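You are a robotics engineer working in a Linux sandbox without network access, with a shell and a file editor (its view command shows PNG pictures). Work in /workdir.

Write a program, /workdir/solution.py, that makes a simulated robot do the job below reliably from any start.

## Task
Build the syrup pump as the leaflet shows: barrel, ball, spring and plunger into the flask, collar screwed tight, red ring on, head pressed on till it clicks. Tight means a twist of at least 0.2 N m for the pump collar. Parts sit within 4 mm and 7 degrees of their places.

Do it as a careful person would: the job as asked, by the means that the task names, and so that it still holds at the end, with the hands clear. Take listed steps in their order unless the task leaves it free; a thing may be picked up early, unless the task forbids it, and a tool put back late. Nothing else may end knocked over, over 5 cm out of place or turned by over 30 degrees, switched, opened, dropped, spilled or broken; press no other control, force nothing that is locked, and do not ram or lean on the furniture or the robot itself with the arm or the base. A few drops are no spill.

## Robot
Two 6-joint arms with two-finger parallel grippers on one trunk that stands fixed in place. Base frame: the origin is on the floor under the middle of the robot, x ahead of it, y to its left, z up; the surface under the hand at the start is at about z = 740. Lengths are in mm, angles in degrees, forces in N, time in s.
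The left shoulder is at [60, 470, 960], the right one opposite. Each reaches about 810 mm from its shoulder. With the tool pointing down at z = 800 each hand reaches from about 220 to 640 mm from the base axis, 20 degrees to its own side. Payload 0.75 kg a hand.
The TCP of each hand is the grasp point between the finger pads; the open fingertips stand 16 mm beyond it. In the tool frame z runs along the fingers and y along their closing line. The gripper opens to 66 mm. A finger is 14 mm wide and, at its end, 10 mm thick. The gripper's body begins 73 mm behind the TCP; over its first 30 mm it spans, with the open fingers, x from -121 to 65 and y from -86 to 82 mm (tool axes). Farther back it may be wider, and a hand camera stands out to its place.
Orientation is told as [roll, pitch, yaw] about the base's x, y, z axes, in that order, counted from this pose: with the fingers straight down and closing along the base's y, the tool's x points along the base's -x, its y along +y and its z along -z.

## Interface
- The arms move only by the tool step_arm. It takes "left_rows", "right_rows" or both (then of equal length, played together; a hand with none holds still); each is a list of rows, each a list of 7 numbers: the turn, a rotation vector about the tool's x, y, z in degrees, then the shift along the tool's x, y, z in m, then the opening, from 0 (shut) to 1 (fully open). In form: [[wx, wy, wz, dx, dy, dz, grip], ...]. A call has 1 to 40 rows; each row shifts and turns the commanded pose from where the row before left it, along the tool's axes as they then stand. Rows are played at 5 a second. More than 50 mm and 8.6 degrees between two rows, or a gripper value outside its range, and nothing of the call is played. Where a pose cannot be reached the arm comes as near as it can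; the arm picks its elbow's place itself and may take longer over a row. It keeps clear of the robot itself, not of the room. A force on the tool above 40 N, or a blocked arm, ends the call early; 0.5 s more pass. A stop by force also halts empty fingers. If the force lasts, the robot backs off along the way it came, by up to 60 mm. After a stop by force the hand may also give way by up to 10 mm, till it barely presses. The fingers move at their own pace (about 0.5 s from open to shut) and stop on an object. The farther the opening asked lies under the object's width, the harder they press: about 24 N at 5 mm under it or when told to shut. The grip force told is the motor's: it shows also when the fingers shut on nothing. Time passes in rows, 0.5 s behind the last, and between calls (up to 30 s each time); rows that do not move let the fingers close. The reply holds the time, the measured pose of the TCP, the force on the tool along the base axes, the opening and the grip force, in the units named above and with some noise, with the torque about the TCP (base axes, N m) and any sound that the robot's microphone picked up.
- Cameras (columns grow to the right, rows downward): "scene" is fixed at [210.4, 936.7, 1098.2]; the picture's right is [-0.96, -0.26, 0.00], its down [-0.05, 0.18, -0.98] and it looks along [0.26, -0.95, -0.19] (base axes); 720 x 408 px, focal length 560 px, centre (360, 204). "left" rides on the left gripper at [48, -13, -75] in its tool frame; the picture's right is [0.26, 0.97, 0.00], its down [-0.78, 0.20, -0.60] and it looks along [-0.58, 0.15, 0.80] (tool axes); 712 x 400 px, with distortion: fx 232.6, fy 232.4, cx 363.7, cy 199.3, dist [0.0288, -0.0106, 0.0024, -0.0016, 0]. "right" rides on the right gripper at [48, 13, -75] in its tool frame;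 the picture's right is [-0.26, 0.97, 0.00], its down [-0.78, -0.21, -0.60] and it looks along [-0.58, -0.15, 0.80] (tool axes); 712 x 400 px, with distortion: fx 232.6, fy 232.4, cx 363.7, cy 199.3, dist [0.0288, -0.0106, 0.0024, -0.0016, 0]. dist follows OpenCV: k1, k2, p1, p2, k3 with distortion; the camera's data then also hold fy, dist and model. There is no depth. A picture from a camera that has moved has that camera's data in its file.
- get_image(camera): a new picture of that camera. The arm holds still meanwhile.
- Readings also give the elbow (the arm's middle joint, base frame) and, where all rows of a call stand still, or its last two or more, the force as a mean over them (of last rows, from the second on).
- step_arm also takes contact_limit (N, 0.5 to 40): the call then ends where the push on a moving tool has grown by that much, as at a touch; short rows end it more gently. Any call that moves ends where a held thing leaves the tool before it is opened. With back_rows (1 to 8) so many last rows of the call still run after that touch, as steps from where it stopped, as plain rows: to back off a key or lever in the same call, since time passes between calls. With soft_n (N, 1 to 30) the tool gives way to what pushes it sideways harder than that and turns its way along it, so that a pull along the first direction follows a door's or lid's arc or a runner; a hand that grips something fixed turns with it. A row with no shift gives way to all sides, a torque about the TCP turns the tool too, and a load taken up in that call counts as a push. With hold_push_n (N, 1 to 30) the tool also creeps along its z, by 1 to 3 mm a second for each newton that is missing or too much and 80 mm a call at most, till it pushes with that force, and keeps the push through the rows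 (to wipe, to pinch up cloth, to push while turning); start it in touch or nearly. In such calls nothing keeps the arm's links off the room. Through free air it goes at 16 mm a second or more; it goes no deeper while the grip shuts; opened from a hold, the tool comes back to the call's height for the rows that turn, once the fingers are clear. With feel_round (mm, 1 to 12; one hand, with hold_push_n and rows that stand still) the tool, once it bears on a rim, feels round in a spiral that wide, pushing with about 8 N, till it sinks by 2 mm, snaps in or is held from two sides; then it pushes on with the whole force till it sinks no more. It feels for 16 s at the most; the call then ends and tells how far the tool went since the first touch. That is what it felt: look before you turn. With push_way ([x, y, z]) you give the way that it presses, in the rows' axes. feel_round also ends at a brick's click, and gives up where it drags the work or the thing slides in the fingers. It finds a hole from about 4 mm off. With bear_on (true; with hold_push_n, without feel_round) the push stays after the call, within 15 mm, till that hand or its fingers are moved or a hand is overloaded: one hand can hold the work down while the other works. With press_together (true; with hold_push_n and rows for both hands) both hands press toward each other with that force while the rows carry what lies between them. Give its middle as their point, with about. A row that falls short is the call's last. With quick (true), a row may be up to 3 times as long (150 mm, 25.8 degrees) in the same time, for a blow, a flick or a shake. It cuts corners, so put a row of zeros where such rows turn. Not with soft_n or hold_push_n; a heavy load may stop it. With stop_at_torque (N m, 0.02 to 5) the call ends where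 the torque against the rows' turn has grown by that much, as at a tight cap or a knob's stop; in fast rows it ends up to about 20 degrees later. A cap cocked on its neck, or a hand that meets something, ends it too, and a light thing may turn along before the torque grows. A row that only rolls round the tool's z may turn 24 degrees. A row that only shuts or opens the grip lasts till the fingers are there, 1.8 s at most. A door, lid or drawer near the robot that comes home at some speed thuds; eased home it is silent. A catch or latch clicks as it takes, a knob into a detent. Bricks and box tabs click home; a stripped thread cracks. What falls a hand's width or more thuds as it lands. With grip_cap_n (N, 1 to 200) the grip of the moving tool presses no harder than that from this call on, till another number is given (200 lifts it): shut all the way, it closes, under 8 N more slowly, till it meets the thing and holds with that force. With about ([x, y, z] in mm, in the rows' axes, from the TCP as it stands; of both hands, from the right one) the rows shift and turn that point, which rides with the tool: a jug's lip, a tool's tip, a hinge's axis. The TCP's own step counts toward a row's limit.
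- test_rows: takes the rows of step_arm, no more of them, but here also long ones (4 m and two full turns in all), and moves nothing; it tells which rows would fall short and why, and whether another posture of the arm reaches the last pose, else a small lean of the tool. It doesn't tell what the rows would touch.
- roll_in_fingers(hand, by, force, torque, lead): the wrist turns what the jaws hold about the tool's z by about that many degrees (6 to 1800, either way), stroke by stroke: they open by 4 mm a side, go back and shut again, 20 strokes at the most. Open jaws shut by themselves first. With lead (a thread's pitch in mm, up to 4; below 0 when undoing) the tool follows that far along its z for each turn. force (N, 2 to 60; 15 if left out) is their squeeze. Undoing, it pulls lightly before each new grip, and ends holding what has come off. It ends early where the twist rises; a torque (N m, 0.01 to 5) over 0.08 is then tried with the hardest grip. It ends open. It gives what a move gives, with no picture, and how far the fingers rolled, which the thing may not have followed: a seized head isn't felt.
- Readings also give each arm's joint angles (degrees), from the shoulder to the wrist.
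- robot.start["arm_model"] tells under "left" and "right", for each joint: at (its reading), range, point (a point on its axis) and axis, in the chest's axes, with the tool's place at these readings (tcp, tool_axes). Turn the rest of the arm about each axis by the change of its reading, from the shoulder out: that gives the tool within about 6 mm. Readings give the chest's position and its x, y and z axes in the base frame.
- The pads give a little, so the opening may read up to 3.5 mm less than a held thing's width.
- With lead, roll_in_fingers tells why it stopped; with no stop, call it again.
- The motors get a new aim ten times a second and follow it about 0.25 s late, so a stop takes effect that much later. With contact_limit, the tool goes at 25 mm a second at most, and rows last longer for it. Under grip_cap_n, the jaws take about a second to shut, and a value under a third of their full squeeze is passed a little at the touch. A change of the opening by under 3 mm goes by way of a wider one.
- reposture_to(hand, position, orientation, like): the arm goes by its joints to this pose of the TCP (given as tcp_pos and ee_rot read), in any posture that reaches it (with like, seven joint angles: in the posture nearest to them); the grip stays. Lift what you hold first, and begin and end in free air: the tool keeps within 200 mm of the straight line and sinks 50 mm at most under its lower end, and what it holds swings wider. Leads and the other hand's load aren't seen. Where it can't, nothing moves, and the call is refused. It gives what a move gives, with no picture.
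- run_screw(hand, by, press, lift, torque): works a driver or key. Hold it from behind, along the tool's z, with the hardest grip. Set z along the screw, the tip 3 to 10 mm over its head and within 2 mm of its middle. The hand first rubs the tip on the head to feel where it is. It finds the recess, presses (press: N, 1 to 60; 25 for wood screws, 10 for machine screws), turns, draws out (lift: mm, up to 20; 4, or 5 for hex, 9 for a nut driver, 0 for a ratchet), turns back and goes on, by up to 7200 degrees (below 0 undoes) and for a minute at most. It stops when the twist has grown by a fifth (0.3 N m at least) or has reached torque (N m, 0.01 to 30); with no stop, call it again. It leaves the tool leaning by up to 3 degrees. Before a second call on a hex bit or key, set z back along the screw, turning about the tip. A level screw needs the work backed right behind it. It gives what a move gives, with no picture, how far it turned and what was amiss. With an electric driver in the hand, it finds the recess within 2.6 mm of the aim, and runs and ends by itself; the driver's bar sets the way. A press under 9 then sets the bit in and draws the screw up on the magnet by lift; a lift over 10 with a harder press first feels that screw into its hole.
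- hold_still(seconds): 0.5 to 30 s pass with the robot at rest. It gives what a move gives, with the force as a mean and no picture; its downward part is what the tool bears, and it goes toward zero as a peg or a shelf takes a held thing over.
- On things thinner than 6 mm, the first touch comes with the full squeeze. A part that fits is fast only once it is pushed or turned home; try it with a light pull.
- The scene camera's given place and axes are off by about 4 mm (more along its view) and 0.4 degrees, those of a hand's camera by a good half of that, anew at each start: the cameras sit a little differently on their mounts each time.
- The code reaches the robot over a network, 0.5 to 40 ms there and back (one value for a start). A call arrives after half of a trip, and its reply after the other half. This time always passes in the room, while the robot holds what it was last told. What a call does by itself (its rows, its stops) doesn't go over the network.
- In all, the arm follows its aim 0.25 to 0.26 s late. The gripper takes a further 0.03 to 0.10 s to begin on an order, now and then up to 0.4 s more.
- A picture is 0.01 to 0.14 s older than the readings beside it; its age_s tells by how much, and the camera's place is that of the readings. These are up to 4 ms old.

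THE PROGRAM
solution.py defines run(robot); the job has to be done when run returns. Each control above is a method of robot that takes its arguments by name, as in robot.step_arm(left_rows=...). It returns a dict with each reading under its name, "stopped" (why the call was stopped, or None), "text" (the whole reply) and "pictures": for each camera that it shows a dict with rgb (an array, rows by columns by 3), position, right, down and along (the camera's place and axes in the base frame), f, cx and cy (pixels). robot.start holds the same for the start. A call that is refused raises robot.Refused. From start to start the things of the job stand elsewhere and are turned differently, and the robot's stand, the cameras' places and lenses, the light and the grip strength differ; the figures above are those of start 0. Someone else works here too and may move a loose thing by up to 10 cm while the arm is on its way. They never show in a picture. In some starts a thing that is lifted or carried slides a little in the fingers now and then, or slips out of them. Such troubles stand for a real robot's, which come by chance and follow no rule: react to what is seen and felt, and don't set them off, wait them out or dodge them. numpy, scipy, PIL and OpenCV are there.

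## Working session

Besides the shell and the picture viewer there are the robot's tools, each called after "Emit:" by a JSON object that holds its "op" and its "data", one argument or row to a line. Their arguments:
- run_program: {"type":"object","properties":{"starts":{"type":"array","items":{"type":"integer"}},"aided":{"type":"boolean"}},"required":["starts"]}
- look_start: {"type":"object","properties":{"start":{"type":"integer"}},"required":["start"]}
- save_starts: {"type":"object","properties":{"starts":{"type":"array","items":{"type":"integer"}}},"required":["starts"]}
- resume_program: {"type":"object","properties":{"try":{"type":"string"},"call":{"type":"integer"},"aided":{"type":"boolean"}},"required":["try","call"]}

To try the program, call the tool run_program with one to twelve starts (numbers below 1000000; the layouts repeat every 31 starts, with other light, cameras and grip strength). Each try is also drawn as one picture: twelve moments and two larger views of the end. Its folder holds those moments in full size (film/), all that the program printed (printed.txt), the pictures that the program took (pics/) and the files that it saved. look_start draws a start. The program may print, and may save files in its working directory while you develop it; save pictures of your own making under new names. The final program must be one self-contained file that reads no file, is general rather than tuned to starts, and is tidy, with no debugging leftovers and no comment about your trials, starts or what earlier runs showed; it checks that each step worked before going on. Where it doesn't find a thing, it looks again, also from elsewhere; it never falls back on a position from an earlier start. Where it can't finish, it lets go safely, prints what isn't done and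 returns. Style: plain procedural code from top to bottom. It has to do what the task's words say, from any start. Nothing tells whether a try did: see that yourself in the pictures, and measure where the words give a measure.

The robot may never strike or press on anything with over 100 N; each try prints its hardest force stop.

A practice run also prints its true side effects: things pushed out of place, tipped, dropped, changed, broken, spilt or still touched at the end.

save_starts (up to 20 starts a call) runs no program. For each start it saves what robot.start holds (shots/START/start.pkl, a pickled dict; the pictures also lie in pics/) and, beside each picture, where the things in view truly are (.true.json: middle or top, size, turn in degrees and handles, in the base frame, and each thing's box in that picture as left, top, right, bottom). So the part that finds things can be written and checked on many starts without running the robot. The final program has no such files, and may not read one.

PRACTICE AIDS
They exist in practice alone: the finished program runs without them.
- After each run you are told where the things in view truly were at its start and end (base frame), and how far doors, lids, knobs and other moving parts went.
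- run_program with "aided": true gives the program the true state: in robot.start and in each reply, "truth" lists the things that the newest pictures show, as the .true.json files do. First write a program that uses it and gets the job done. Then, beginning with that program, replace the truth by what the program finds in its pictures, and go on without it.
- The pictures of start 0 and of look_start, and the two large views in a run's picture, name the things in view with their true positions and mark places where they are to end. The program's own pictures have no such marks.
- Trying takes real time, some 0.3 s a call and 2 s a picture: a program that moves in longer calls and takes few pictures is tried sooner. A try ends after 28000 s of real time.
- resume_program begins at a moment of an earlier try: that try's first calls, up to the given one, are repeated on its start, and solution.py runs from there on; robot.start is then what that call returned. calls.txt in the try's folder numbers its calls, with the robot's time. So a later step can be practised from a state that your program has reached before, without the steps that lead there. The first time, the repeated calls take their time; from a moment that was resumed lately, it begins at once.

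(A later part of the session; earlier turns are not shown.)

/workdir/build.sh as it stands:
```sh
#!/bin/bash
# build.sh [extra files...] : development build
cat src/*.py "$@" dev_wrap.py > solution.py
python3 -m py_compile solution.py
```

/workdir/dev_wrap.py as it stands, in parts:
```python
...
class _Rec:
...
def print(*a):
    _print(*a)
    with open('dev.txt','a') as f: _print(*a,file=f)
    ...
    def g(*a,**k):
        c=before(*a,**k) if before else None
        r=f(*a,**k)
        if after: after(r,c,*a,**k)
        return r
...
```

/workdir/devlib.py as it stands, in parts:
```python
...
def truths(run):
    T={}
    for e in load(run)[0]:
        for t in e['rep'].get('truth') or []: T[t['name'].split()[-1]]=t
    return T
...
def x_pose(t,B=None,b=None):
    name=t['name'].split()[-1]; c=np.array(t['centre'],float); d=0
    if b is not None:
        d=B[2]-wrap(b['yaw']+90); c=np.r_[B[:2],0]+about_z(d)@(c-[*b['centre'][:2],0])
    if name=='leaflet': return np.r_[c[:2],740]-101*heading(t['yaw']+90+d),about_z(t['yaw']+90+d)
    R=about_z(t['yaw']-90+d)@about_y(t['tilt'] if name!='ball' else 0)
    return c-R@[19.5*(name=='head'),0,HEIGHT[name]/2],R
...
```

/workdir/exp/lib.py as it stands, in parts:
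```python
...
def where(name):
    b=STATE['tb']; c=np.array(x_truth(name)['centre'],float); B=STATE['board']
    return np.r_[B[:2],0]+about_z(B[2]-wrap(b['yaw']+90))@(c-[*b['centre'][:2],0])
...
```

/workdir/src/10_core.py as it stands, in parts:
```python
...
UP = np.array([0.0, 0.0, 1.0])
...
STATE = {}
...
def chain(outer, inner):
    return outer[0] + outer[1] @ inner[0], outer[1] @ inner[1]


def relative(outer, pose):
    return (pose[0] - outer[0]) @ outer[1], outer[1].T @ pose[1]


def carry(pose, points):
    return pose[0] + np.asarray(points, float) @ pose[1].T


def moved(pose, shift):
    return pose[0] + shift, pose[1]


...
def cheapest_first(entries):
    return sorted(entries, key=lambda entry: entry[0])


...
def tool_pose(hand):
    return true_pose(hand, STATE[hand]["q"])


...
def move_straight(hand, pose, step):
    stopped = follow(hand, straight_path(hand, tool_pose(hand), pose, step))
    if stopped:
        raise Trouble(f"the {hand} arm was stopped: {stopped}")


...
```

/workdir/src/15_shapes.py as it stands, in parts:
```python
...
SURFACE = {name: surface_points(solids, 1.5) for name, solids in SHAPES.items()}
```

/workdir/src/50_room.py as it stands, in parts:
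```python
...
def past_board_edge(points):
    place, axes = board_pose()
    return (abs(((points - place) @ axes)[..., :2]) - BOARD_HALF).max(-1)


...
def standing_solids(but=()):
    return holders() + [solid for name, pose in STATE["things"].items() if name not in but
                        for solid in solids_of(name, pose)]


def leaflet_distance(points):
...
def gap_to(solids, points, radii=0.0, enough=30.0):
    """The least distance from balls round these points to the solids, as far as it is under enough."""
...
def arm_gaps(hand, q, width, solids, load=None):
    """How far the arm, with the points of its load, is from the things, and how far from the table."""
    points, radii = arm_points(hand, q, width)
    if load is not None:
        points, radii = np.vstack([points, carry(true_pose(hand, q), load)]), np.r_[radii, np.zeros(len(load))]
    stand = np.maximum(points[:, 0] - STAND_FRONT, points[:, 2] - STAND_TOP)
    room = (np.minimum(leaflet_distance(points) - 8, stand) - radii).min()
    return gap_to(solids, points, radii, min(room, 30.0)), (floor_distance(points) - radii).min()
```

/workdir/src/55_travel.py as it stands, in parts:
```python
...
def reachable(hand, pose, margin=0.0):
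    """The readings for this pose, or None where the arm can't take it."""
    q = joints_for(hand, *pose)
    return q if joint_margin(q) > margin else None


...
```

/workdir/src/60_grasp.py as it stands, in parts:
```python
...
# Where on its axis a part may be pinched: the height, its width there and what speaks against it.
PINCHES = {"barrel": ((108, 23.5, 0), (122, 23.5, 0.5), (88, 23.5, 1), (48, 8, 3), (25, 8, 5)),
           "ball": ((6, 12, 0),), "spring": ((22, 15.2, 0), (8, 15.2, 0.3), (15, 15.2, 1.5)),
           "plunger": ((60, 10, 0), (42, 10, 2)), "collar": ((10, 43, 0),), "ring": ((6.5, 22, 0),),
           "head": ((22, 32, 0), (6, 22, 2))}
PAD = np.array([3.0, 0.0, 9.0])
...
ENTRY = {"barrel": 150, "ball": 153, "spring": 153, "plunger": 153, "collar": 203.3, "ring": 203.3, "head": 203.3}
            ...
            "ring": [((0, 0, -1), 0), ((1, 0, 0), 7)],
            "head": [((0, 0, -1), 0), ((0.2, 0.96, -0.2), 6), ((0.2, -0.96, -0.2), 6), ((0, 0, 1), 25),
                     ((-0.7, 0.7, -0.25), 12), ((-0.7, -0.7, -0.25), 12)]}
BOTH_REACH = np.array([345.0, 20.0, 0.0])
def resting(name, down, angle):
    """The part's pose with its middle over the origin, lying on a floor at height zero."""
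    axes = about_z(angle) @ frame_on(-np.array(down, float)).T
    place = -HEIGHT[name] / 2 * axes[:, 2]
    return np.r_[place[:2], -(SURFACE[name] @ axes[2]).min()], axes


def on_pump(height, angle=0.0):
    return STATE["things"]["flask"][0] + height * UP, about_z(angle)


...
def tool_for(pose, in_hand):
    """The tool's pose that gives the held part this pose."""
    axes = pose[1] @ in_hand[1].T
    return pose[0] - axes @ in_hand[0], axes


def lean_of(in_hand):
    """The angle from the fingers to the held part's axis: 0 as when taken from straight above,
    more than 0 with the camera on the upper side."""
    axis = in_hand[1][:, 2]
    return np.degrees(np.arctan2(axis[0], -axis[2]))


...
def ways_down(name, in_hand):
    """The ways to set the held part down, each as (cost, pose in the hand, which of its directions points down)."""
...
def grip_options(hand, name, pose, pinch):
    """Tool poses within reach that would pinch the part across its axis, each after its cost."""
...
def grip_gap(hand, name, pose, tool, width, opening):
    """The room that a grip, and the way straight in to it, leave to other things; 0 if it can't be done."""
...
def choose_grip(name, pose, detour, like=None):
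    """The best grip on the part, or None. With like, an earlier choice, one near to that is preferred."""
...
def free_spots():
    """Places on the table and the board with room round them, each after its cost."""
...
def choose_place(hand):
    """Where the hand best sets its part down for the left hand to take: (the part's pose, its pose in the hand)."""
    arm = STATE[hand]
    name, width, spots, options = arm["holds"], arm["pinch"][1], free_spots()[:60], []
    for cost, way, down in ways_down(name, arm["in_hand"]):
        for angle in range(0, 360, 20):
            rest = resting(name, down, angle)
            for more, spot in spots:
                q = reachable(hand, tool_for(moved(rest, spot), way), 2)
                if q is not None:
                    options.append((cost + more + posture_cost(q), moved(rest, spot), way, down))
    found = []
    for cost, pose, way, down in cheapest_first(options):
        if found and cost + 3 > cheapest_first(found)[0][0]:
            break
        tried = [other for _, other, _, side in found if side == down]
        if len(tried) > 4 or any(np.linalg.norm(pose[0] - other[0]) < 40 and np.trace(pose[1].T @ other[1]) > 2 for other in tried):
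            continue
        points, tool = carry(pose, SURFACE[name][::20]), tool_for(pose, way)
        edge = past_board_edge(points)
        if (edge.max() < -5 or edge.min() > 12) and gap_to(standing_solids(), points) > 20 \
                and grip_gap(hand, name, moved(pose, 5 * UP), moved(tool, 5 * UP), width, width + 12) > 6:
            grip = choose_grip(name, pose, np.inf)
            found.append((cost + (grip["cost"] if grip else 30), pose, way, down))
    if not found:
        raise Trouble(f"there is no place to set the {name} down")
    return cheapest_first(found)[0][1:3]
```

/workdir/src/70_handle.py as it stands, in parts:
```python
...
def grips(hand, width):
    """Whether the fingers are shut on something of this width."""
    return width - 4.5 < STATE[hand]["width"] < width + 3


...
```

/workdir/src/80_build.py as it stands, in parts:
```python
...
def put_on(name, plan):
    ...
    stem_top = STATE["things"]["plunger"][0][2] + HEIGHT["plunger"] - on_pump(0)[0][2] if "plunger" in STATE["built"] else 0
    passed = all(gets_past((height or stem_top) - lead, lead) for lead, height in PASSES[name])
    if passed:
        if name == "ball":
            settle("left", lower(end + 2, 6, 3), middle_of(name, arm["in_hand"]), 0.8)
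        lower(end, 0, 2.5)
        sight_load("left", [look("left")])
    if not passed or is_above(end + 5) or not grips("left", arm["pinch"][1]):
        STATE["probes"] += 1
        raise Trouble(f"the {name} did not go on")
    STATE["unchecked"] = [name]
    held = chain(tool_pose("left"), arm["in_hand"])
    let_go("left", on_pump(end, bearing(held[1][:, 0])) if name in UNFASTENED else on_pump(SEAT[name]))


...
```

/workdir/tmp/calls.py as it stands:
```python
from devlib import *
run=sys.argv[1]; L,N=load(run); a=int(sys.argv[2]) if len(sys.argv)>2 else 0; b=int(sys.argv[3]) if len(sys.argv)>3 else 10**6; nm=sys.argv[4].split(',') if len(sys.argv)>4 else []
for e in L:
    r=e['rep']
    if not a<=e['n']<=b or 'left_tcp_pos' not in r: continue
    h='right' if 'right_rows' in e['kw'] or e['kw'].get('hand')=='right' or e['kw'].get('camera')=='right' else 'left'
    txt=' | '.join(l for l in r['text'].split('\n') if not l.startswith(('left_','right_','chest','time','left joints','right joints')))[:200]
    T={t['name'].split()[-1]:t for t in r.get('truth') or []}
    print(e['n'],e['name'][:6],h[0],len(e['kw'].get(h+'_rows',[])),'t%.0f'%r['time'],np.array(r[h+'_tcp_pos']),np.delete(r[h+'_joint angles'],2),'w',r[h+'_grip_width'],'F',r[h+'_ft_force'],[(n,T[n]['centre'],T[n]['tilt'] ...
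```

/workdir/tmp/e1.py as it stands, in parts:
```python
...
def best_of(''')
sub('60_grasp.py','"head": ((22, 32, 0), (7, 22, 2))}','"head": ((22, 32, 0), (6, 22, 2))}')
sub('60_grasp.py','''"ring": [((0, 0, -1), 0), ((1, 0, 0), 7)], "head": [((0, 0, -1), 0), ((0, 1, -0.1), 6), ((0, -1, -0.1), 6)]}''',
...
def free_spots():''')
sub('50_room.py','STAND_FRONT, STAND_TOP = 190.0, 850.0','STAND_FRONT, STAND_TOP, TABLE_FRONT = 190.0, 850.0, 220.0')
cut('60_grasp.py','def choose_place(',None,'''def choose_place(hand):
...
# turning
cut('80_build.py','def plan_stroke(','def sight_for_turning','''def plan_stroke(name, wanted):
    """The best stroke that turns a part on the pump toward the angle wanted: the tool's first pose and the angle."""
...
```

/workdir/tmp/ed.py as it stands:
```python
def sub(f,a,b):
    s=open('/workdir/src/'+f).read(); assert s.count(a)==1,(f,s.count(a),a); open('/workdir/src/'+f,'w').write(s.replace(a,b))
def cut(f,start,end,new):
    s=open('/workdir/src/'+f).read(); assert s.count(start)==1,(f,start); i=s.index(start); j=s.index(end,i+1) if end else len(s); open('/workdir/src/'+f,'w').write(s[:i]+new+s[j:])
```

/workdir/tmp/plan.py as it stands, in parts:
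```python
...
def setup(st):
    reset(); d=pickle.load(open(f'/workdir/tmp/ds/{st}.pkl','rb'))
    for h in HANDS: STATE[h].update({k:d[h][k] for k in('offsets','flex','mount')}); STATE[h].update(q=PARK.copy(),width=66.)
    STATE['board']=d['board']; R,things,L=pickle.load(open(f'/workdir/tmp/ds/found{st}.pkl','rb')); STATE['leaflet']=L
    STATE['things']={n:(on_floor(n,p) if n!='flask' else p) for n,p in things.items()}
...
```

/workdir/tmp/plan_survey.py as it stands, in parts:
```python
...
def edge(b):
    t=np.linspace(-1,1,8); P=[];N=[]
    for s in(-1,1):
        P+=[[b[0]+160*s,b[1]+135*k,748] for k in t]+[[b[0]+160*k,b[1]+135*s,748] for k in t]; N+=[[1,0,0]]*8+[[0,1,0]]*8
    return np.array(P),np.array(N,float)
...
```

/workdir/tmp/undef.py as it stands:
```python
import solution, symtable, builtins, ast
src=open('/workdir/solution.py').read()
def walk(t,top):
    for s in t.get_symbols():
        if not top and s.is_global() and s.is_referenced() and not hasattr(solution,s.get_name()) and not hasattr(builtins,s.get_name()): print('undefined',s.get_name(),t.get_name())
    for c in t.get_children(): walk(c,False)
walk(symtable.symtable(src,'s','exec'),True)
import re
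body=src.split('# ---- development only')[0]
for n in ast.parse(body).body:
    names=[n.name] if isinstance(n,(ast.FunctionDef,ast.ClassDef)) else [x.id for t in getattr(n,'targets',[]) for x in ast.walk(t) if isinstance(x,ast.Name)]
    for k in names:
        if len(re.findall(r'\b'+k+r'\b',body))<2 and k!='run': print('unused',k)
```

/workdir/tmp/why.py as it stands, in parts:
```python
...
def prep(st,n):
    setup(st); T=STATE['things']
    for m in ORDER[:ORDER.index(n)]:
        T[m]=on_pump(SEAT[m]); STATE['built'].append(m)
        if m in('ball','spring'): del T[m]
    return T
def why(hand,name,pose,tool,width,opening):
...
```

```bash
cd /workdir; ./py tmp/calls.py 028_start4 84 108 barrel | cut -c1-220; ./py tmp/calls.py 028_start7 88 118 barrel | cut -c1-200
```

```text
84 step_a l 5 t158 [285.2  57.  759.8] [62.9 41.4 87.  -4.3 53.9 49.5] w 39.0 F [0.2, -0.5, 1.3] [('barrel', [314.0, 41.0, 752.0], 86)] 
85 step_a l 2 t159 [285.2  57.  759.5] [62.9 41.4 87.1 -4.3 53.8 49.5] w 21.9 F [0.6, -1.3, 1.7] [('barrel', [314.0, 41.0, 752.0], 86)] 
86 step_a l 6 t161 [286.2  56.8 781.8] [62.9 39.  86.7 -4.4 56.7 49.6] w 21.9 F [0.6, -0.2, -3.6] [('barrel', [315.0, 41.0, 774.0], 86)] 
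88 step_a l 35 t170 [ 393.   142.3 1052.4] [ 69.5  28.   91.9 -86.8  98.1 -51.8] w 21.9 F [0.2, -0.1, 1.8] [('barrel', [423.0, 173.0, 1003.0], 34)] 
90 repost l 0 t171 [ 393.1  142.5 1051.9] [ 69.5  28.   91.9 -86.7  98.1 -51.8] w 21.9 F [-0.8, -1.0, -1.3] [('barrel', [423.0, 173.0, 1002.0], 34)] 
91 step_a l 4 t172 [ 360.   127.7 1027.8] [ 74.   30.9  92.  -83.7 101.7 -48. ] w 21.9 F [0.3, 3.1, 1.3] [('barrel', [390.0, 159.0, 979.0], 34)] 
93 step_a l 9 t176 [ 399.   111.2 1032.1] [ 68.1  29.   76.6 -64.9  91.3 -65. ] w 21.9 F [-1.4, 2.9, 0.9] [('barrel', [410.0, 127.0, 972.0], 9)] 
94 step_a l 4 t177 [ 398.9  112.9 1020.9] [ 68.1  29.5  78.2 -65.1  90.6 -63. ] w 21.9 F [0.5, -1.0, 1.6] [('barrel', [410.0, 129.0, 961.0], 9)] 
95 step_a l 8 t179 [ 398.7  113.3 1010.2] [ 68.1  30.1  79.3 -65.1  89.9 -61.5] w 21.9 F [1.0, -0.1, 2.1] [('barrel', [410.0, 130.0, 951.0], 9)] 
96 step_a l 18 t183 [403.9 113.2 961.5] [ 67.7  34.2  82.9 -66.6  86.2 -54.7] w 21.9 F [1.7, -0.1, 3.8] [('barrel', [423.0, 136.0, 904.0], 22)] 
97 step_a l 1 t184 [403.8 113.6 959.8] [ 67.7  34.4  82.9 -66.6  86.2 -54.7] w 21.9 F [1.6, 2.8, 2.9] [('barrel', [423.0, 137.0, 903.0], 23)] 
98 step_a l 1 t185 [403.3 113.8 958.9] [ 67.7  34.4  82.9 -66.2  86.2 -54.7] w 21.9 F [1.5, 1.7, 2.5] [('barrel', [422.0, 137.0, 902.0], 23)] 
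99 step_a l 1 t186 [403.1 113.8 958.5] [ 67.7  34.4  82.9 -66.1  86.2 -54.7] w 21.9 F [2.5, 3.4, 2.0] [('barrel', [422.0, 137.0, 902.0], 23)] 
100 step_a l 1 t186 [402.3 113.4 958.1] [ 67.8  34.4  82.9 -66.   86.3 -54.7] w 21.9 F [2.3, 5.2, 2.6] [('barrel', [422.0, 137.0, 901.0], 24)] 
101 step_a l 1 t187 [402.4 112.5 956.4] [ 67.8  34.4  83.  -65.8  85.8 -54.7] w 21.9 F [3.9, -0.8, 1.6] [('barrel', [422.0, 137.0, 900.0], 24)] 
102 step_a l 1 t188 [402.3 112.7 956.2] [ 67.8  34.4  83.1 -65.8  85.8 -54.5] w 21.9 F [4.1, -1.6, 2.2] [('barrel', [422.0, 137.0, 900.0], 24)] 
103 step_a l 1 t189 [400.7 112.3 957.1] [ 68.   34.4  83.1 -66.1  86.2 -54.5] w 21.9 F [1.6, 0.9, 0.9] [('barrel', [421.0, 137.0, 901.0], 25)] 
104 step_a l 1 t189 [400.6 112.3 957.1] [ 68.   34.4  83.1 -66.1  86.2 -54.4] w 21.9 F [1.6, 1.4, 2.4] [('barrel', [421.0, 137.0, 901.0], 25)] 
105 step_a l 8 t192 [403.4 115.5 946.9] [ 67.6  35.4  83.7 -66.4  85.7 -53.2] w 21.9 F [2.2, 4.0, 5.0] [('barrel', [423.0, 141.0, 891.0], 25)] 
106 step_a l 13 t195 [411.4 118.3 923.4] [ 66.7  38.3  84.1 -67.7  84.4 -49.9] w 21.9 F [3.5, 6.0, 8.0] [('barrel', [432.0, 145.0, 868.0], 26)] 
107 step_a l 20 t200 [348.   84.2 985.2] [ 74.9  35.4  76.3 -63.5  96.4 -55.9] w 21.9 F [2.3, 1.1, -3.3] [('barrel', [371.0, 109.0, 931.0], 29)] 
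108 repost l 0 t201 [349.2  84.7 985.8] [ 74.7  35.4  76.1 -63.5  96.5 -55.9] w 21.9 F [1.9, -0.1, 0.4] [('barrel', [372.0, 110.0, 931.0], 29)] 
88 step_a l 23 t168 [ 438.4  265.7 1076.5] [ 52.7  22.6  82.1 -66.5 104.6 -64.8] w 22.4 F [3.6, -5.5, -0.7] [('barrel', [443.0, 278.0, 1036.0], 1)] 
90 repost l 0 t169 [ 438.3  265.9 1076.4] [ 52.7  22.5  82.1 -66.4 104.7 -64.8] w 22.4 F [1.1, -2.3, -1.0] [('barrel', [443.0, 279.0, 1036.0], 1)] 
91 step_a l 5 t170 [ 424.5  229.2 1016.2] [ 56.6  30.3  81.3 -63.1 105.  -56.3] w 22.4 F [-1.2, 4.0, 2.3] [('barrel', [429.0, 242.0, 976.0], 0)] 
93 step_a l 4 t172 [ 461.6  227.1 1010.1] [ 53.3  34.9  74.4 -65.1 102.8 -59.9] w 22.4 F [-3.7, 5.0, -0.9] [('barrel', [466.0, 240.0, 970.0], 1)] 
94 step_a l 4 t174 [462.  228.  998.8] [ 53.2  35.7  75.5 -65.  102.  -58.2] w 22.4 F [0.2, -0.8, 0.6] [('barrel', [466.0, 241.0, 959.0], 0)] 
95 step_a l 7 t176 [461.8 228.2 987.2] [ 53.2  36.6  76.2 -64.7 101.5 -56.7] w 22.4 F [0.6, -0.4, 0.8] [('barrel', [466.0, 241.0, 947.0], 0)] 
96 step_a l 18 t180 [461.9 227.9 935. ] [ 53.2  41.3  78.4 -63.4  98.3 -50.6] w 22.4 F [-0.7, 0.3, 1.8] [('barrel', [466.0, 241.0, 895.0], 0)] 
97 step_a l 8 t182 [461.8 228.4 923.8] [ 53.2  42.4  78.9 -63.4  97.6 -49.1] w 22.4 F [1.7, -1.8, 1.4] [('barrel', [466.0, 241.0, 884.0], 0)] 
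98 step_a l 10 t185 [461.8 228.  903.1] [ 53.2  44.8  78.9 -63.3  96.7 -46.7] w 22.4 F [-4.4, 2.6, 6.8] [('barrel', [466.0, 241.0, 864.0], 0)] 
99 step_a l 19 t189 [444.2 199.2 987.2] [ 56.6  39.9  70.5 -63.9 106.3 -56.8] w 22.4 F [2.1, 2.3, -3.7] [('barrel', [450.0, 214.0, 947.0], 3)] 
100 repost l 0 t190 [446.7 203.1 988.3] [ 56.1  39.9  70.4 -63.8 106.4 -56.8] w 22.4 F [2.3, 1.0, -0.3] [('barrel', [452.0, 218.0, 948.0], 3)] 
101 step_a l 9 t193 [ 440.2  267.1 1074.7] [ 52.4  22.6  82.4 -66.6 104.2 -64.2] w 22.4 F [4.1, -5.5, -1.7] [('barrel', [447.0, 284.0, 1034.0], 6)] 
103 step_a l 5 t195 [ 424.5  227.5 1015. ] [ 56.7  30.6  81.  -62.9 105.  -56.1] w 22.4 F [-2.8, 5.2, 0.6] [('barrel', [431.0, 244.0, 975.0], 6)] 
105 step_a l 4 t197 [ 460.9  228.6 1012.3] [ 52.3  32.6  73.7 -60.  100.8 -61.4] w 22.4 F [-4.5, 4.6, -0.4] [('barrel', [465.0, 241.0, 971.0], 1)] 
106 step_a l 4 t198 [ 462.1  228.  1001.2] [ 52.3  33.5  74.4 -59.9  99.9 -60.2] w 22.4 F [-0.2, -0.5, 1.4] [('barrel', [466.0, 240.0, 960.0], 0)] 
107 step_a l 1 t199 [ 462.   228.1 1000.8] [ 52.3  33.6  74.5 -59.9  99.9 -60.1] w 22.4 F [0.4, -0.5, 1.4] [('barrel', [466.0, 240.0, 960.0], 0)] 
108 step_a l 1 t200 [ 462.   228.2 1000.7] [ 52.3  33.6  74.5 -59.9  99.9 -60.1] w 22.4 F [0.5, -0.8, 0.6] [('barrel', [466.0, 240.0, 959.0], 0)] 
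109 step_a l 1 t201 [462.2 227.9 999.3] [ 52.3  33.8  74.5 -59.9  99.9 -60.1] w 22.4 F [-1.3, 1.9, 0.6] [('barrel', [466.0, 240.0, 958.0], 0)] 
110 step_a l 1 t201 [462.7 227.9 999.7] [ 52.3  33.7  74.7 -60.2  99.7 -59.9] w 22.4 F [3.2, -4.3, -2.0] [('barrel', [467.0, 240.0, 958.0], 0)] 
111 step_a l 1 t202 [ 462.6  228.2 1001.8] [ 52.3  33.4  74.7 -60.1  99.7 -59.9] w 22.4 F [5.4, -5.4, -0.9] [('barrel', [467.0, 240.0, 960.0], 0)] 
112 step_a l 8 t204 [461.8 229.1 988.6] [ 52.3  34.2  76.  -59.8  98.9 -58.3] w 22.4 F [0.4, -0.2, 2.3] [('barrel', [466.0, 241.0, 947.0], 0)] 
113 step_a l 18 t209 [462.5 228.4 935.6] [ 52.3  38.6  78.8 -58.9  94.9 -52.4] w 22.4 F [0.6, 0.6, 2.0] [('barrel', [466.0, 241.0, 895.0], 0)] 
114 step_a l 7 t211 [461.9 228.1 923. ] [ 52.3  39.9  79.1 -58.6  94.3 -50.9] w 22.4 F [0.8, -0.9, 1.5] [('barrel', [466.0, 240.0, 882.0], 0)] 
115 step_a l 10 t213 [462.3 228.3 904.7] [ 52.4  41.7  80.  -59.1  92.9 -48.4] w 22.4 F [-3.4, 0.8, 7.2] [('barrel', [466.0, 241.0, 864.0], 0)] 
116 step_a l 19 t218 [446.5 201.8 984.8] [ 55.4  37.8  70.5 -58.7 103.4 -57.9] w 22.4 F [1.4, 2.5, -4.1] [('barrel', [452.0, 217.0, 944.0], 4)] 
117 repost l 0 t219 [448.9 205.5 985.6] [ 54.9  37.8  70.5 -58.8 103.4 -57.9] w 22.4 F [2.3, -1.1, -0.5] [('barrel', [455.0, 220.0, 945.0], 4)] 
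118 step_a l 9 t222 [ 440.6  266.2 1075.9] [ 51.5  21.1  80.3 -61.3 102.5 -66.3] w 22.4 F [2.9, -5.8, -1.1] [('barrel', [447.0, 282.0, 1034.0], 7)] 
```

```bash
cd /workdir/tmp; cat > e.py <<'E'
from ed import *
sub('60_grasp.py','(48, 8, 3), (25, 8, 5))','(48, 8, 3), (25, 8, 5), (9, 8, 8))')
sub('60_grasp.py','((22, 32, 0), (6, 22, 2))','((22, 32, 0), (5, 22, 2))')
sub('60_grasp.py','''((0, 0, 1), 25),
                     ((-0.7, 0.7, -0.25), 12), ((-0.7, -0.7, -0.25), 12)]}''','''((0, 1, 0.12), 9), ((0, -1, 0.12), 9),
                     ((-0.7, 0.7, -0.25), 12), ((-0.7, -0.7, -0.25), 12), ((0, 0, 1), 25)]}''')
sub('80_build.py','''        STATE["probes"] += 1
''','''        STATE["probes"] += 1
        if grips("left", arm["pinch"][1]):
            rise = ENTRY[name] + 14 - (chain(tool_pose("left"), arm["in_hand"])[0] - on_pump(0)[0])[2]
            move_straight("left", moved(tool_pose("left"), rise * UP), 3)
''')
E
python3 e.py; cd ..; cat > tmp/t2.py <<'E'
import sys; sys.path.insert(0,'/workdir/tmp')
from why import *
E=[]
for st in range(31,62):
    setup(st); L=STATE['leaflet']; T=truths(os.path.basename(sorted(glob.glob(f'/workdir/runs/*_start{st}'))[0])); P=x_pose(T['leaflet'],STATE['board'],T['board'])
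    E.append(((carry(L,[(0,-210,0),(0,210,0)])-carry(P,[(0,-210,0),(0,210,0)]))@P[1])[:,:2].ravel())
E=np.array(E); print(E.mean(0),E.std(0),abs(E).max(0))
T=prep(56,'barrel'); g=choose_grip('barrel',T['barrel'],6); h=g['hand']; ih=relative(g['tool'],T['barrel']); print(g,lean_of(ih))
del T['barrel']; STATE[h].update(holds='barrel',in_hand=ih,pinch=g['pinch'])
for cost,way,down in ways_down('barrel',ih):
    for lim in(60,150,1000):
        n=[0,0,0,0]
        for angle in range(0,360,20):
            rest=resting('barrel',down,angle)
            for more,spot in free_spots()[:lim]:
                pose=moved(rest,spot); tool=tool_for(pose,way)
                if reachable(h,tool,2) is None: continue
                n[0]+=1; points=carry(pose,SURFACE['barrel'][::20]); edge=past_board_edge(points)
                if not(edge.max()<-5 or edge.min()>12): continue
                n[1]+=1
                if gap_to(standing_solids(),points)<=20: continue
                n[2]+=1
                n[3]+=grip_gap(h,'barrel',moved(pose,5*UP),moved(tool,5*UP),23.5,35.5)>6
        print(cost,lim,n)
E
./py tmp/t2.py; ./py tmp/plan.py "[49,54]"
```

```text
[ 0.35 -0.32  0.94 -0.34] [1.65 1.24 2.9  1.24] [3.61 2.77 7.92 2.76]
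{'cost': np.float64(9.123957365999713), 'hand': 'right', 'tool': (array([ 593.64, -189.55,  768.67]), array([[ 0.37, -0.91,  0.16],
       [-0.93, -0.37,  0.06],
       [ 0.  , -0.17, -0.98]])), 'pinch': (122, 23.5), 'opening': 39.5, 'gap': np.float64(23.4512624756498)} 89.93494016731735
0.2435959967622411 60 [479, 80, 80, 0]
0.2435959967622411 150 [939, 210, 109, np.int64(4)]
0.2435959967622411 1000 [2393, 1095, 124, np.int64(19)]
L18 | bar lc5g20 l106 | bal rc8g14 lc1g30 l0 | spr lc5g28 l-25 | plu lc7g30 l-40 | col rc6g16 lc0g30 l0 S-310 | rin lc1g15 l0 | hea rc24g21 [ 0.   1.  -0.1]lc7g30 l97 (7s) 18s
L23 | bar NONE (14s)| bal rc8g12 lc1g26 l0 | spr lc6g19 l-30 | plu rc7g30 lc0g30 l0 | col lc4g15 l-20 S-310 | rin lc1g19 l0 | hea rc9g8 lc0g28 l0  27s
```

```bash
cd /workdir/tmp; cat > e.py <<'E'
from ed import *
sub('50_room.py','np.minimum(leaflet_distance(points) - 8, stand)','np.minimum(leaflet_distance(points) - np.where(radii > 0, 8, 2), stand)')
sub('60_grasp.py','free_spots()[:60]','free_spots()[:180]')
E
python3 e.py; cd ..; ./py tmp/plan.py "[54]" & ./py tmp/plan.py "[56]"; wait; cat > tmp/t2.py <<'E'
import sys; sys.path.insert(0,'/workdir/tmp')
from why import *
T=prep(54,'barrel'); pose=T['barrel']
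for c,t in cheapest_first(grip_options('left','barrel',pose,(9,8,0)))[:8]:
    ih=relative(t,pose); print(c,why('left','barrel',pose,t,8,17),grip_gap('left','barrel',pose,t,8,17),lean_of(ih),[w[0] for w in ways_down('barrel',ih)])
E
./py tmp/t2.py
```

```text
L25 | bar rc9g23 lc1g23 l86 (11s)| bal lc2g18 l0 | spr lc3g25 l-20 | plu lc7g30 l-40 | col rc6g30 lc0g30 l0 S-320 | rin lc1g30 l0 | hea lc9g11 l75  21s
L23 | bar lc32g3 lc6g18 l106 (14s)| bal rc8g12 lc1g26 l0 | spr lc6g19 l-30 | plu rc7g30 lc0g30 l0 | col lc4g15 l-20 S-310 | rin lc1g19 l0 | hea rc9g8 lc0g28 l0  31s
6.424769070916837 ('ok', np.float64(2.888401240273497)) 2.888401240273497 -134.50902516163646 [np.float64(3.215201398653959)]
6.784353527109284 ('ok', np.float64(0.6772479397220295)) 0 -139.50902516163111 [np.float64(3.548534731986019)]
6.861971274102089 ('table', np.float64(-0.8124970056080656)) 0 134.5090251616366 []
7.061579537348166 ('own12o', np.float64(2.671878390048228)) 3.0295632965404264 -129.5014482698489 [np.float64(2.8813629392026203)]
7.070891163480332 ('table', np.float64(-14.32276061881953)) 0 139.50902516163123 []
7.276880274764816 ('own12o', np.float64(2.6922040240824607)) 0 -134.50144826984442 [np.float64(3.21469627253446)]
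7.378050817458677 ('ok', np.float64(-1.4728526469682883)) 0 -144.50902516162492 []
7.423980142708489 ('table', np.float64(-27.633420353077554)) 0 144.50902516162503 []
```

```bash
cd /workdir; ./build.sh; python3 tmp/undef.py
```

```text
(no output)
```

Emit:
{"op": "run_program", "data": {
  "starts": [62,72,74,76,79,80,85,86,87,89,91,92],
  "aided": true
}}

```text
start 62: the program ran to its end; ended at 894 s after 406 calls; force stops 0; side effects: none; picture: runs/029_start62/film.png
truly, at the start (base frame, mm): syrup flask middle [575.0, 216.0, 815.0], turned -19.0 degrees; pump barrel middle [454.0, 215.0, 752.0], turned 60.0 degrees; valve ball middle [343.0, 29.0, 754.0], turned -52.0 degrees; pump spring middle [406.0, -182.0, 755.0], turned -76.0 degrees; pump plunger middle [570.0, -10.0, 785.0], turned -88.0 degrees; portion ring middle [386.0, 94.0, 754.0], turned 46.0 degrees; pump collar middle [443.0, -111.0, 758.0], turned -59.0 degrees; pump head middle [573.0, -118.0, 762.0], turned -59.0 degrees; pump parts board middle [466.0, -19.0, 766.0], turned -88.0 degrees
truly, at the end (base frame, mm): syrup flask middle [575.0, 216.0, 815.0], turned -19.0 degrees; pump barrel middle [575.0, 216.0, 824.0], turned 103.0 degrees; pump spring middle [575.0, 215.0, 854.0], turned -43.0 degrees; pump plunger middle [570.0, -10.0, 785.0], turned -88.0 degrees; portion ring middle [386.0, 94.0, 754.0], turned 46.0 degrees; pump collar middle [443.0, -111.0, 758.0], turned -59.0 degrees; pump head middle [573.0, -118.0, 762.0], turned -59.0 degrees
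the barrel is in place
the ball is in place
the spring is not in its place
there is no way to get at the spring
there is no way to get at the spring
there is no way to get at the spring
there is no way to get at the spring
there is no way to get at the spring
there is no way to get at the spring
there is no way to get at the spring
there is no way to get at the spring
there is no way to get at the spring
there is no way to get at the spring
there is no way to get at the spring
there is no way to get at the spring
there is no way to get at the spring
there is no way to get at the spring
there is no way to get at the spring
there is no way to get at the spring
there is no way to get at the spring
there is no way to get at the spring
there is no way to get at the spring
Not done: spring, plunger, collar, ring, head, because the spring could not be put on

start 72: the program ran to its end; ended at 758 s after 481 calls; force stops 0; side effects: none; picture: runs/029_start72/film.png
truly, at the start (base frame, mm): syrup flask middle [373.0, 272.0, 815.0], turned -18.0 degrees; pump barrel middle [430.0, -15.0, 760.0], turned 78.0 degrees; valve ball middle [366.0, -56.0, 754.0], turned 39.0 degrees; pump spring middle [247.0, -148.0, 747.0], turned 96.0 degrees; pump plunger middle [533.0, -30.0, 785.0], turned -87.0 degrees; portion ring middle [497.0, 270.0, 746.0], turned -132.0 degrees; pump collar middle [374.0, -185.0, 756.0], turned -56.0 degrees; pump head middle [537.0, 83.0, 762.0], turned 37.0 degrees; pump parts board middle [429.0, -40.0, 766.0], turned -87.0 degrees
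truly, at the end (base frame, mm): syrup flask middle [369.0, 271.0, 815.0], turned -23.0 degrees; pump plunger middle [369.0, 271.0, 906.0], turned -145.0 degrees; portion ring middle [369.0, 271.0, 903.0], turned -138.0 degrees; pump collar middle [369.0, 271.0, 886.0], turned 100.0 degrees; pump head middle [361.0, 252.0, 945.0], turned -23.0 degrees
the barrel is in place
the ball is in place
the spring is in place
the plunger is in place
the collar is in place
the ring is in place
the head is in place

start 74: the program ran to its end; ended at 790 s after 521 calls; force stops 0; side effects: none; picture: runs/029_start74/film.png
truly, at the start (base frame, mm): syrup flask middle [495.0, 290.0, 815.0], turned -40.0 degrees; pump barrel middle [339.0, -79.0, 760.0], turned 80.0 degrees; valve ball middle [450.0, -65.0, 754.0], turned -36.0 degrees; pump spring middle [322.0, -134.0, 763.0], turned 176.0 degrees; pump plunger middle [513.0, -32.0, 785.0], turned -90.0 degrees; portion ring middle [352.0, 285.0, 746.0], turned -25.0 degrees; pump collar middle [449.0, -183.0, 755.0], turned 90.0 degrees; pump head middle [371.0, 20.0, 762.0], turned 59.0 degrees; pump parts board middle [408.0, -36.0, 766.0], turned -90.0 degrees; pump leaflet middle [693.0, 256.0, 873.0], turned -93.0 degrees
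truly, at the end (base frame, mm): syrup flask middle [494.0, 290.0, 815.0], turned -41.0 degrees; pump plunger middle [494.0, 290.0, 906.0], turned 158.0 degrees; portion ring middle [494.0, 290.0, 903.0], turned -11.0 degrees; pump collar middle [494.0, 290.0, 886.0], turned 18.0 degrees; pump head middle [482.0, 275.0, 945.0], turned -40.0 degrees
the barrel is in place
something is in the way of the left hand
something is in the way of the left hand
something is in the way of the left hand
something is in the way of the left hand
the ball is in place
the spring is in place
the plunger is in place
the collar is in place
the ring is in place
the head is in place

start 76: the program ran to its end; ended at 779 s after 516 calls; force stops 0; side effects: none; picture: runs/029_start76/film.png
truly, at the start (base frame, mm): syrup flask middle [421.0, 276.0, 815.0], turned -176.0 degrees; pump barrel middle [644.0, -171.0, 752.0], turned -13.0 degrees; valve ball middle [294.0, -133.0, 754.0], turned 21.0 degrees; pump spring middle [318.0, -186.0, 747.0], turned 180.0 degrees; pump plunger middle [530.0, -30.0, 785.0], turned -90.0 degrees; portion ring middle [384.0, 63.0, 754.0], turned -105.0 degrees; pump collar middle [518.0, 172.0, 750.0], turned -16.0 degrees; pump head middle [520.0, -201.0, 754.0], turned 27.0 degrees; pump parts board middle [425.0, -35.0, 766.0], turned -90.0 degrees
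truly, at the end (base frame, mm): syrup flask middle [420.0, 276.0, 815.0], turned -178.0 degrees; pump plunger middle [420.0, 277.0, 906.0], turned 40.0 degrees; portion ring middle [419.0, 277.0, 903.0], turned -80.0 degrees; pump collar middle [420.0, 276.0, 886.0], turned -13.0 degrees; pump head middle [419.0, 297.0, 945.0], turned -178.0 degrees
the barrel is in place
the ball is in place
the spring is in place
the plunger is in place
the collar is in place
the ring is in place
the head is in place

start 79: the program ran to its end; ended at 736 s after 478 calls; force stops 0; side effects: none; picture: runs/029_start79/film.png
truly, at the start (base frame, mm): syrup flask middle [434.0, 287.0, 815.0], turned -47.0 degrees; pump barrel middle [442.0, -215.0, 752.0], turned -104.0 degrees; valve ball middle [282.0, -33.0, 754.0], turned -117.0 degrees; pump spring middle [323.0, -192.0, 747.0], turned -11.0 degrees; pump plunger middle [530.0, -30.0, 785.0], turned -90.0 degrees; portion ring middle [362.0, 175.0, 746.0], turned -132.0 degrees; pump collar middle [553.0, 252.0, 750.0], turned -155.0 degrees; pump head middle [467.0, -37.0, 762.0], turned -36.0 degrees; pump parts board middle [425.0, -35.0, 766.0], turned -90.0 degrees
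truly, at the end (base frame, mm): syrup flask middle [434.0, 287.0, 815.0], turned -48.0 degrees; pump plunger middle [433.0, 286.0, 906.0], turned -129.0 degrees; portion ring middle [433.0, 287.0, 903.0], turned -79.0 degrees; pump collar middle [434.0, 287.0, 886.0], turned -138.0 degrees; pump head middle [418.0, 272.0, 945.0], turned -48.0 degrees
the barrel is in place
the ball is in place
the spring is in place
the plunger is in place
the collar is in place
the ring is in place
the head is in place

start 80: the program ran to its end; ended at 933 s after 571 calls; force stops 0; side effects: none; picture: runs/029_start80/film.png
truly, at the start (base frame, mm): syrup flask middle [466.0, 270.0, 815.0], turned 148.0 degrees; pump barrel middle [481.0, 24.0, 760.0], turned -5.0 degrees; valve ball middle [524.0, -197.0, 754.0], turned -38.0 degrees; pump spring middle [373.0, -131.0, 763.0], turned -50.0 degrees; pump plunger middle [530.0, -80.0, 785.0], turned -90.0 degrees; portion ring middle [454.0, 168.0, 746.0], turned -2.0 degrees; pump collar middle [472.0, -99.0, 758.0], turned -99.0 degrees; pump head middle [472.0, -281.0, 754.0], turned 107.0 degrees; pump parts board middle [425.0, -85.0, 766.0], turned -90.0 degrees; pump leaflet middle [698.0, 167.0, 873.0], turned -90.0 degrees
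truly, at the end (base frame, mm): syrup flask middle [465.0, 271.0, 815.0], turned 146.0 degrees; pump plunger middle [464.0, 271.0, 906.0], turned 27.0 degrees; portion ring middle [465.0, 270.0, 903.0], turned 57.0 degrees; pump collar middle [465.0, 271.0, 886.0], turned -76.0 degrees; pump head middle [476.0, 287.0, 945.0], turned 146.0 degrees
the barrel is in place
the ball is in place
the spring is in place
the plunger is in place
the collar is in place
the ring is in place
the head is not where it was
the fingers missed the head
the fingers missed the head
the head is in place

start 85: the program ran to its end; ended at 455 s after 177 calls; force stops 0; side effects: none; picture: runs/029_start85/film.png
truly, at the start (base frame, mm): syrup flask middle [381.0, 134.0, 815.0], turned 107.0 degrees; pump barrel middle [626.0, -60.0, 752.0], turned 45.0 degrees; valve ball middle [301.0, -205.0, 754.0], turned -46.0 degrees; pump spring middle [506.0, -61.0, 763.0], turned 85.0 degrees; pump plunger middle [521.0, -97.0, 785.0], turned -88.0 degrees; portion ring middle [509.0, 148.0, 746.0], turned -75.0 degrees; pump collar middle [540.0, 30.0, 758.0], turned 133.0 degrees; pump head middle [542.0, -205.0, 762.0], turned -30.0 degrees; pump parts board middle [416.0, -105.0, 766.0], turned -88.0 degrees; pump leaflet middle [710.0, 180.0, 873.0], turned -90.0 degrees
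truly, at the end (base frame, mm): syrup flask middle [381.0, 134.0, 815.0], turned 107.0 degrees; pump barrel middle [626.0, -60.0, 752.0], turned 45.0 degrees; pump spring middle [506.0, -61.0, 763.0], turned 85.0 degrees; pump plunger middle [521.0, -97.0, 785.0], turned -88.0 degrees; portion ring middle [509.0, 148.0, 746.0], turned -75.0 degrees; pump collar middle [540.0, 30.0, 758.0], turned 133.0 degrees; pump head middle [542.0, -205.0, 762.0], turned -30.0 degrees
there is no way to get at the barrel
there is no way to get at the barrel
there is no way to get at the barrel
there is no way to get at the barrel
there is no way to get at the barrel
there is no way to get at the barrel
there is no way to get at the barrel
there is no way to get at the barrel
there is no way to get at the barrel
there is no way to get at the barrel
there is no way to get at the barrel
there is no way to get at the barrel
there is no way to get at the barrel
there is no way to get at the barrel
there is no way to get at the barrel
there is no way to get at the barrel
there is no way to get at the barrel
there is no way to get at the barrel
there is no way to get at the barrel
there is no way to get at the barrel
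there is no way to get at the barrel
there is no way to get at the barrel
there is no way to get at the barrel
there is no way to get at the barrel
Not done: barrel, ball, spring, plunger, collar, ring, head, because the barrel could not be put on

start 86: the program ran to its end; ended at 783 s after 514 calls; force stops 0; side effects: none; picture: runs/029_start86/film.png
truly, at the start (base frame, mm): syrup flask middle [350.0, 299.0, 815.0], turned 158.0 degrees; pump barrel middle [563.0, -46.0, 754.0], turned 64.0 degrees; valve ball middle [307.0, -143.0, 754.0], turned 6.0 degrees; pump spring middle [523.0, 40.0, 763.0], turned 142.0 degrees; pump plunger middle [480.0, -30.0, 785.0], turned -90.0 degrees; portion ring middle [427.0, 182.0, 746.0], turned 119.0 degrees; pump collar middle [509.0, -139.0, 758.0], turned -104.0 degrees; pump head middle [389.0, -40.0, 762.0], turned 95.0 degrees; pump parts board middle [375.0, -35.0, 766.0], turned -90.0 degrees; pump leaflet middle [604.0, 326.0, 873.0], turned -90.0 degrees
truly, at the end (base frame, mm): syrup flask middle [348.0, 298.0, 815.0], turned 155.0 degrees; pump plunger middle [348.0, 299.0, 906.0], turned -28.0 degrees; portion ring middle [348.0, 298.0, 903.0], turned -132.0 degrees; pump collar middle [348.0, 298.0, 886.0], turned -3.0 degrees; pump head middle [356.0, 316.0, 945.0], turned 154.0 degrees; pump leaflet middle [604.0, 326.0, 873.0], turned -90.0 degrees
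the barrel is in place
the ball is in place
the spring is in place
the plunger is in place
the collar is in place
the ring is not where it was
the ring is in place
the head is in place

start 87: the program ran to its end; ended at 760 s after 478 calls; force stops 0; side effects: none; picture: runs/029_start87/film.png
truly, at the start (base frame, mm): syrup flask middle [555.0, 287.0, 815.0], turned -52.0 degrees; pump barrel middle [575.0, -140.0, 760.0], turned 22.0 degrees; valve ball middle [381.0, 4.0, 754.0], turned 118.0 degrees; pump spring middle [423.0, -44.0, 763.0], turned 96.0 degrees; pump plunger middle [578.0, -28.0, 785.0], turned -87.0 degrees; portion ring middle [455.0, 89.0, 754.0], turned -170.0 degrees; pump collar middle [498.0, -136.0, 758.0], turned -51.0 degrees; pump head middle [549.0, 128.0, 751.0], turned 125.0 degrees; pump parts board middle [473.0, -38.0, 766.0], turned -87.0 degrees
truly, at the end (base frame, mm): syrup flask middle [554.0, 287.0, 815.0], turned -52.0 degrees; portion ring middle [555.0, 287.0, 903.0], turned -144.0 degrees; pump collar middle [554.0, 287.0, 886.0], turned -6.0 degrees; pump head middle [541.0, 274.0, 945.0], turned -51.0 degrees
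the barrel is in place
the ball is in place
the spring is in place
the plunger is in place
the collar is in place
the ring is in place
the head is in place

start 89: the program ran to its end; ended at 1166 s after 693 calls; force stops 0; side effects: none; picture: runs/029_start89/film.png
truly, at the start (base frame, mm): syrup flask middle [367.0, 241.0, 815.0], turned 119.0 degrees; pump barrel middle [538.0, 106.0, 752.0], turned -24.0 degrees; valve ball middle [401.0, -269.0, 754.0], turned -44.0 degrees; pump spring middle [256.0, -269.0, 747.0], turned 88.0 degrees; pump plunger middle [539.0, -151.0, 785.0], turned -89.0 degrees; portion ring middle [431.0, 104.0, 746.0], turned 106.0 degrees; pump collar middle [590.0, -143.0, 758.0], turned 40.0 degrees; pump head middle [349.0, 101.0, 754.0], turned -53.0 degrees; pump parts board middle [434.0, -158.0, 766.0], turned -89.0 degrees; pump leaflet middle [720.0, 123.0, 873.0], turned -90.0 degrees
truly, at the end (base frame, mm): syrup flask middle [367.0, 241.0, 815.0], turned 119.0 degrees; pump barrel middle [368.0, 241.0, 824.0], turned -11.0 degrees; pump spring middle [364.0, 236.0, 899.0], turned -29.0 degrees; pump plunger middle [539.0, -151.0, 785.0], turned -89.0 degrees; portion ring middle [431.0, 104.0, 746.0], turned 106.0 degrees; pump collar middle [590.0, -143.0, 758.0], turned 40.0 degrees; pump head middle [349.0, 101.0, 754.0], turned -53.0 degrees; scrap tray middle [485.0, 710.0, 755.0], turned -90.0 degrees
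the barrel is not where it was
the barrel is in place
the ball is in place
the spring did not go on
the spring did not go on
the spring is not in its place
the spring is not where it was
the spring is not where it was
the spring is not where it was
the spring is not where it was
the fingers missed the spring
the fingers missed the spring
the spring is not where it was
the spring is not where it was
something is in the way of the right hand
the fingers missed the spring
the spring is not where it was
Not done: spring, plunger, collar, ring, head, because the spring could not be put on

start 91: the program ran to its end; ended at 848 s after 566 calls; force stops 0; side effects: none; picture: runs/029_start91/film.png
truly, at the start (base frame, mm): syrup flask middle [407.0, 275.0, 815.0], turned -26.0 degrees; pump barrel middle [570.0, 25.0, 760.0], turned -70.0 degrees; valve ball middle [622.0, -158.0, 754.0], turned -101.0 degrees; pump spring middle [303.0, -151.0, 755.0], turned -145.0 degrees; pump plunger middle [587.0, -87.0, 785.0], turned -89.0 degrees; portion ring middle [444.0, 27.0, 754.0], turned 81.0 degrees; pump collar middle [566.0, -193.0, 758.0], turned 137.0 degrees; pump head middle [441.0, 124.0, 754.0], turned -102.0 degrees; pump parts board middle [482.0, -93.0, 766.0], turned -89.0 degrees
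truly, at the end (base frame, mm): syrup flask middle [343.0, 219.0, 815.0], turned -28.0 degrees; pump plunger middle [342.0, 219.0, 906.0], turned 10.0 degrees; portion ring middle [342.0, 219.0, 903.0], turned 88.0 degrees; pump collar middle [343.0, 219.0, 886.0], turned 161.0 degrees; pump head middle [332.0, 202.0, 944.0], turned -28.0 degrees
the flask was not where it had been
the barrel is in place
the ball is in place
the spring is in place
the plunger is in place
the collar is in place
the ring is in place
the head is in place

start 92: the program ran to its end; ended at 397 s after 225 calls; force stops 0; side effects: pump barrel on the floor; picture: runs/029_start92/film.png
truly, at the start (base frame, mm): syrup flask middle [513.0, 212.0, 815.0], turned 180.0 degrees; pump barrel middle [485.0, 113.0, 752.0], turned 108.0 degrees; valve ball middle [495.0, -84.0, 754.0], turned 9.0 degrees; pump spring middle [465.0, -185.0, 763.0], turned -40.0 degrees; pump plunger middle [630.0, -80.0, 785.0], turned -90.0 degrees; portion ring middle [592.0, 222.0, 746.0], turned -125.0 degrees; pump collar middle [514.0, -9.0, 758.0], turned 108.0 degrees; pump head middle [491.0, -266.0, 754.0], turned 86.0 degrees; pump parts board middle [525.0, -85.0, 766.0], turned -90.0 degrees
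truly, at the end (base frame, mm): syrup flask middle [513.0, 212.0, 815.0], turned 180.0 degrees; pump barrel middle [560.0, -199.0, 12.0], turned -121.0 degrees; valve ball middle [495.0, -84.0, 754.0], turned 9.0 degrees; pump spring middle [465.0, -185.0, 763.0], turned -40.0 degrees; pump plunger middle [630.0, -80.0, 785.0], turned -90.0 degrees; portion ring middle [592.0, 222.0, 746.0], turned -125.0 degrees; pump collar middle [514.0, -9.0, 758.0], turned 108.0 degrees; pump head middle [491.0, -266.0, 754.0], turned 86.0 degrees
the barrel is not where it was
Not done: barrel, ball, spring, plunger, collar, ring, head, because the barrel is not to be found
```

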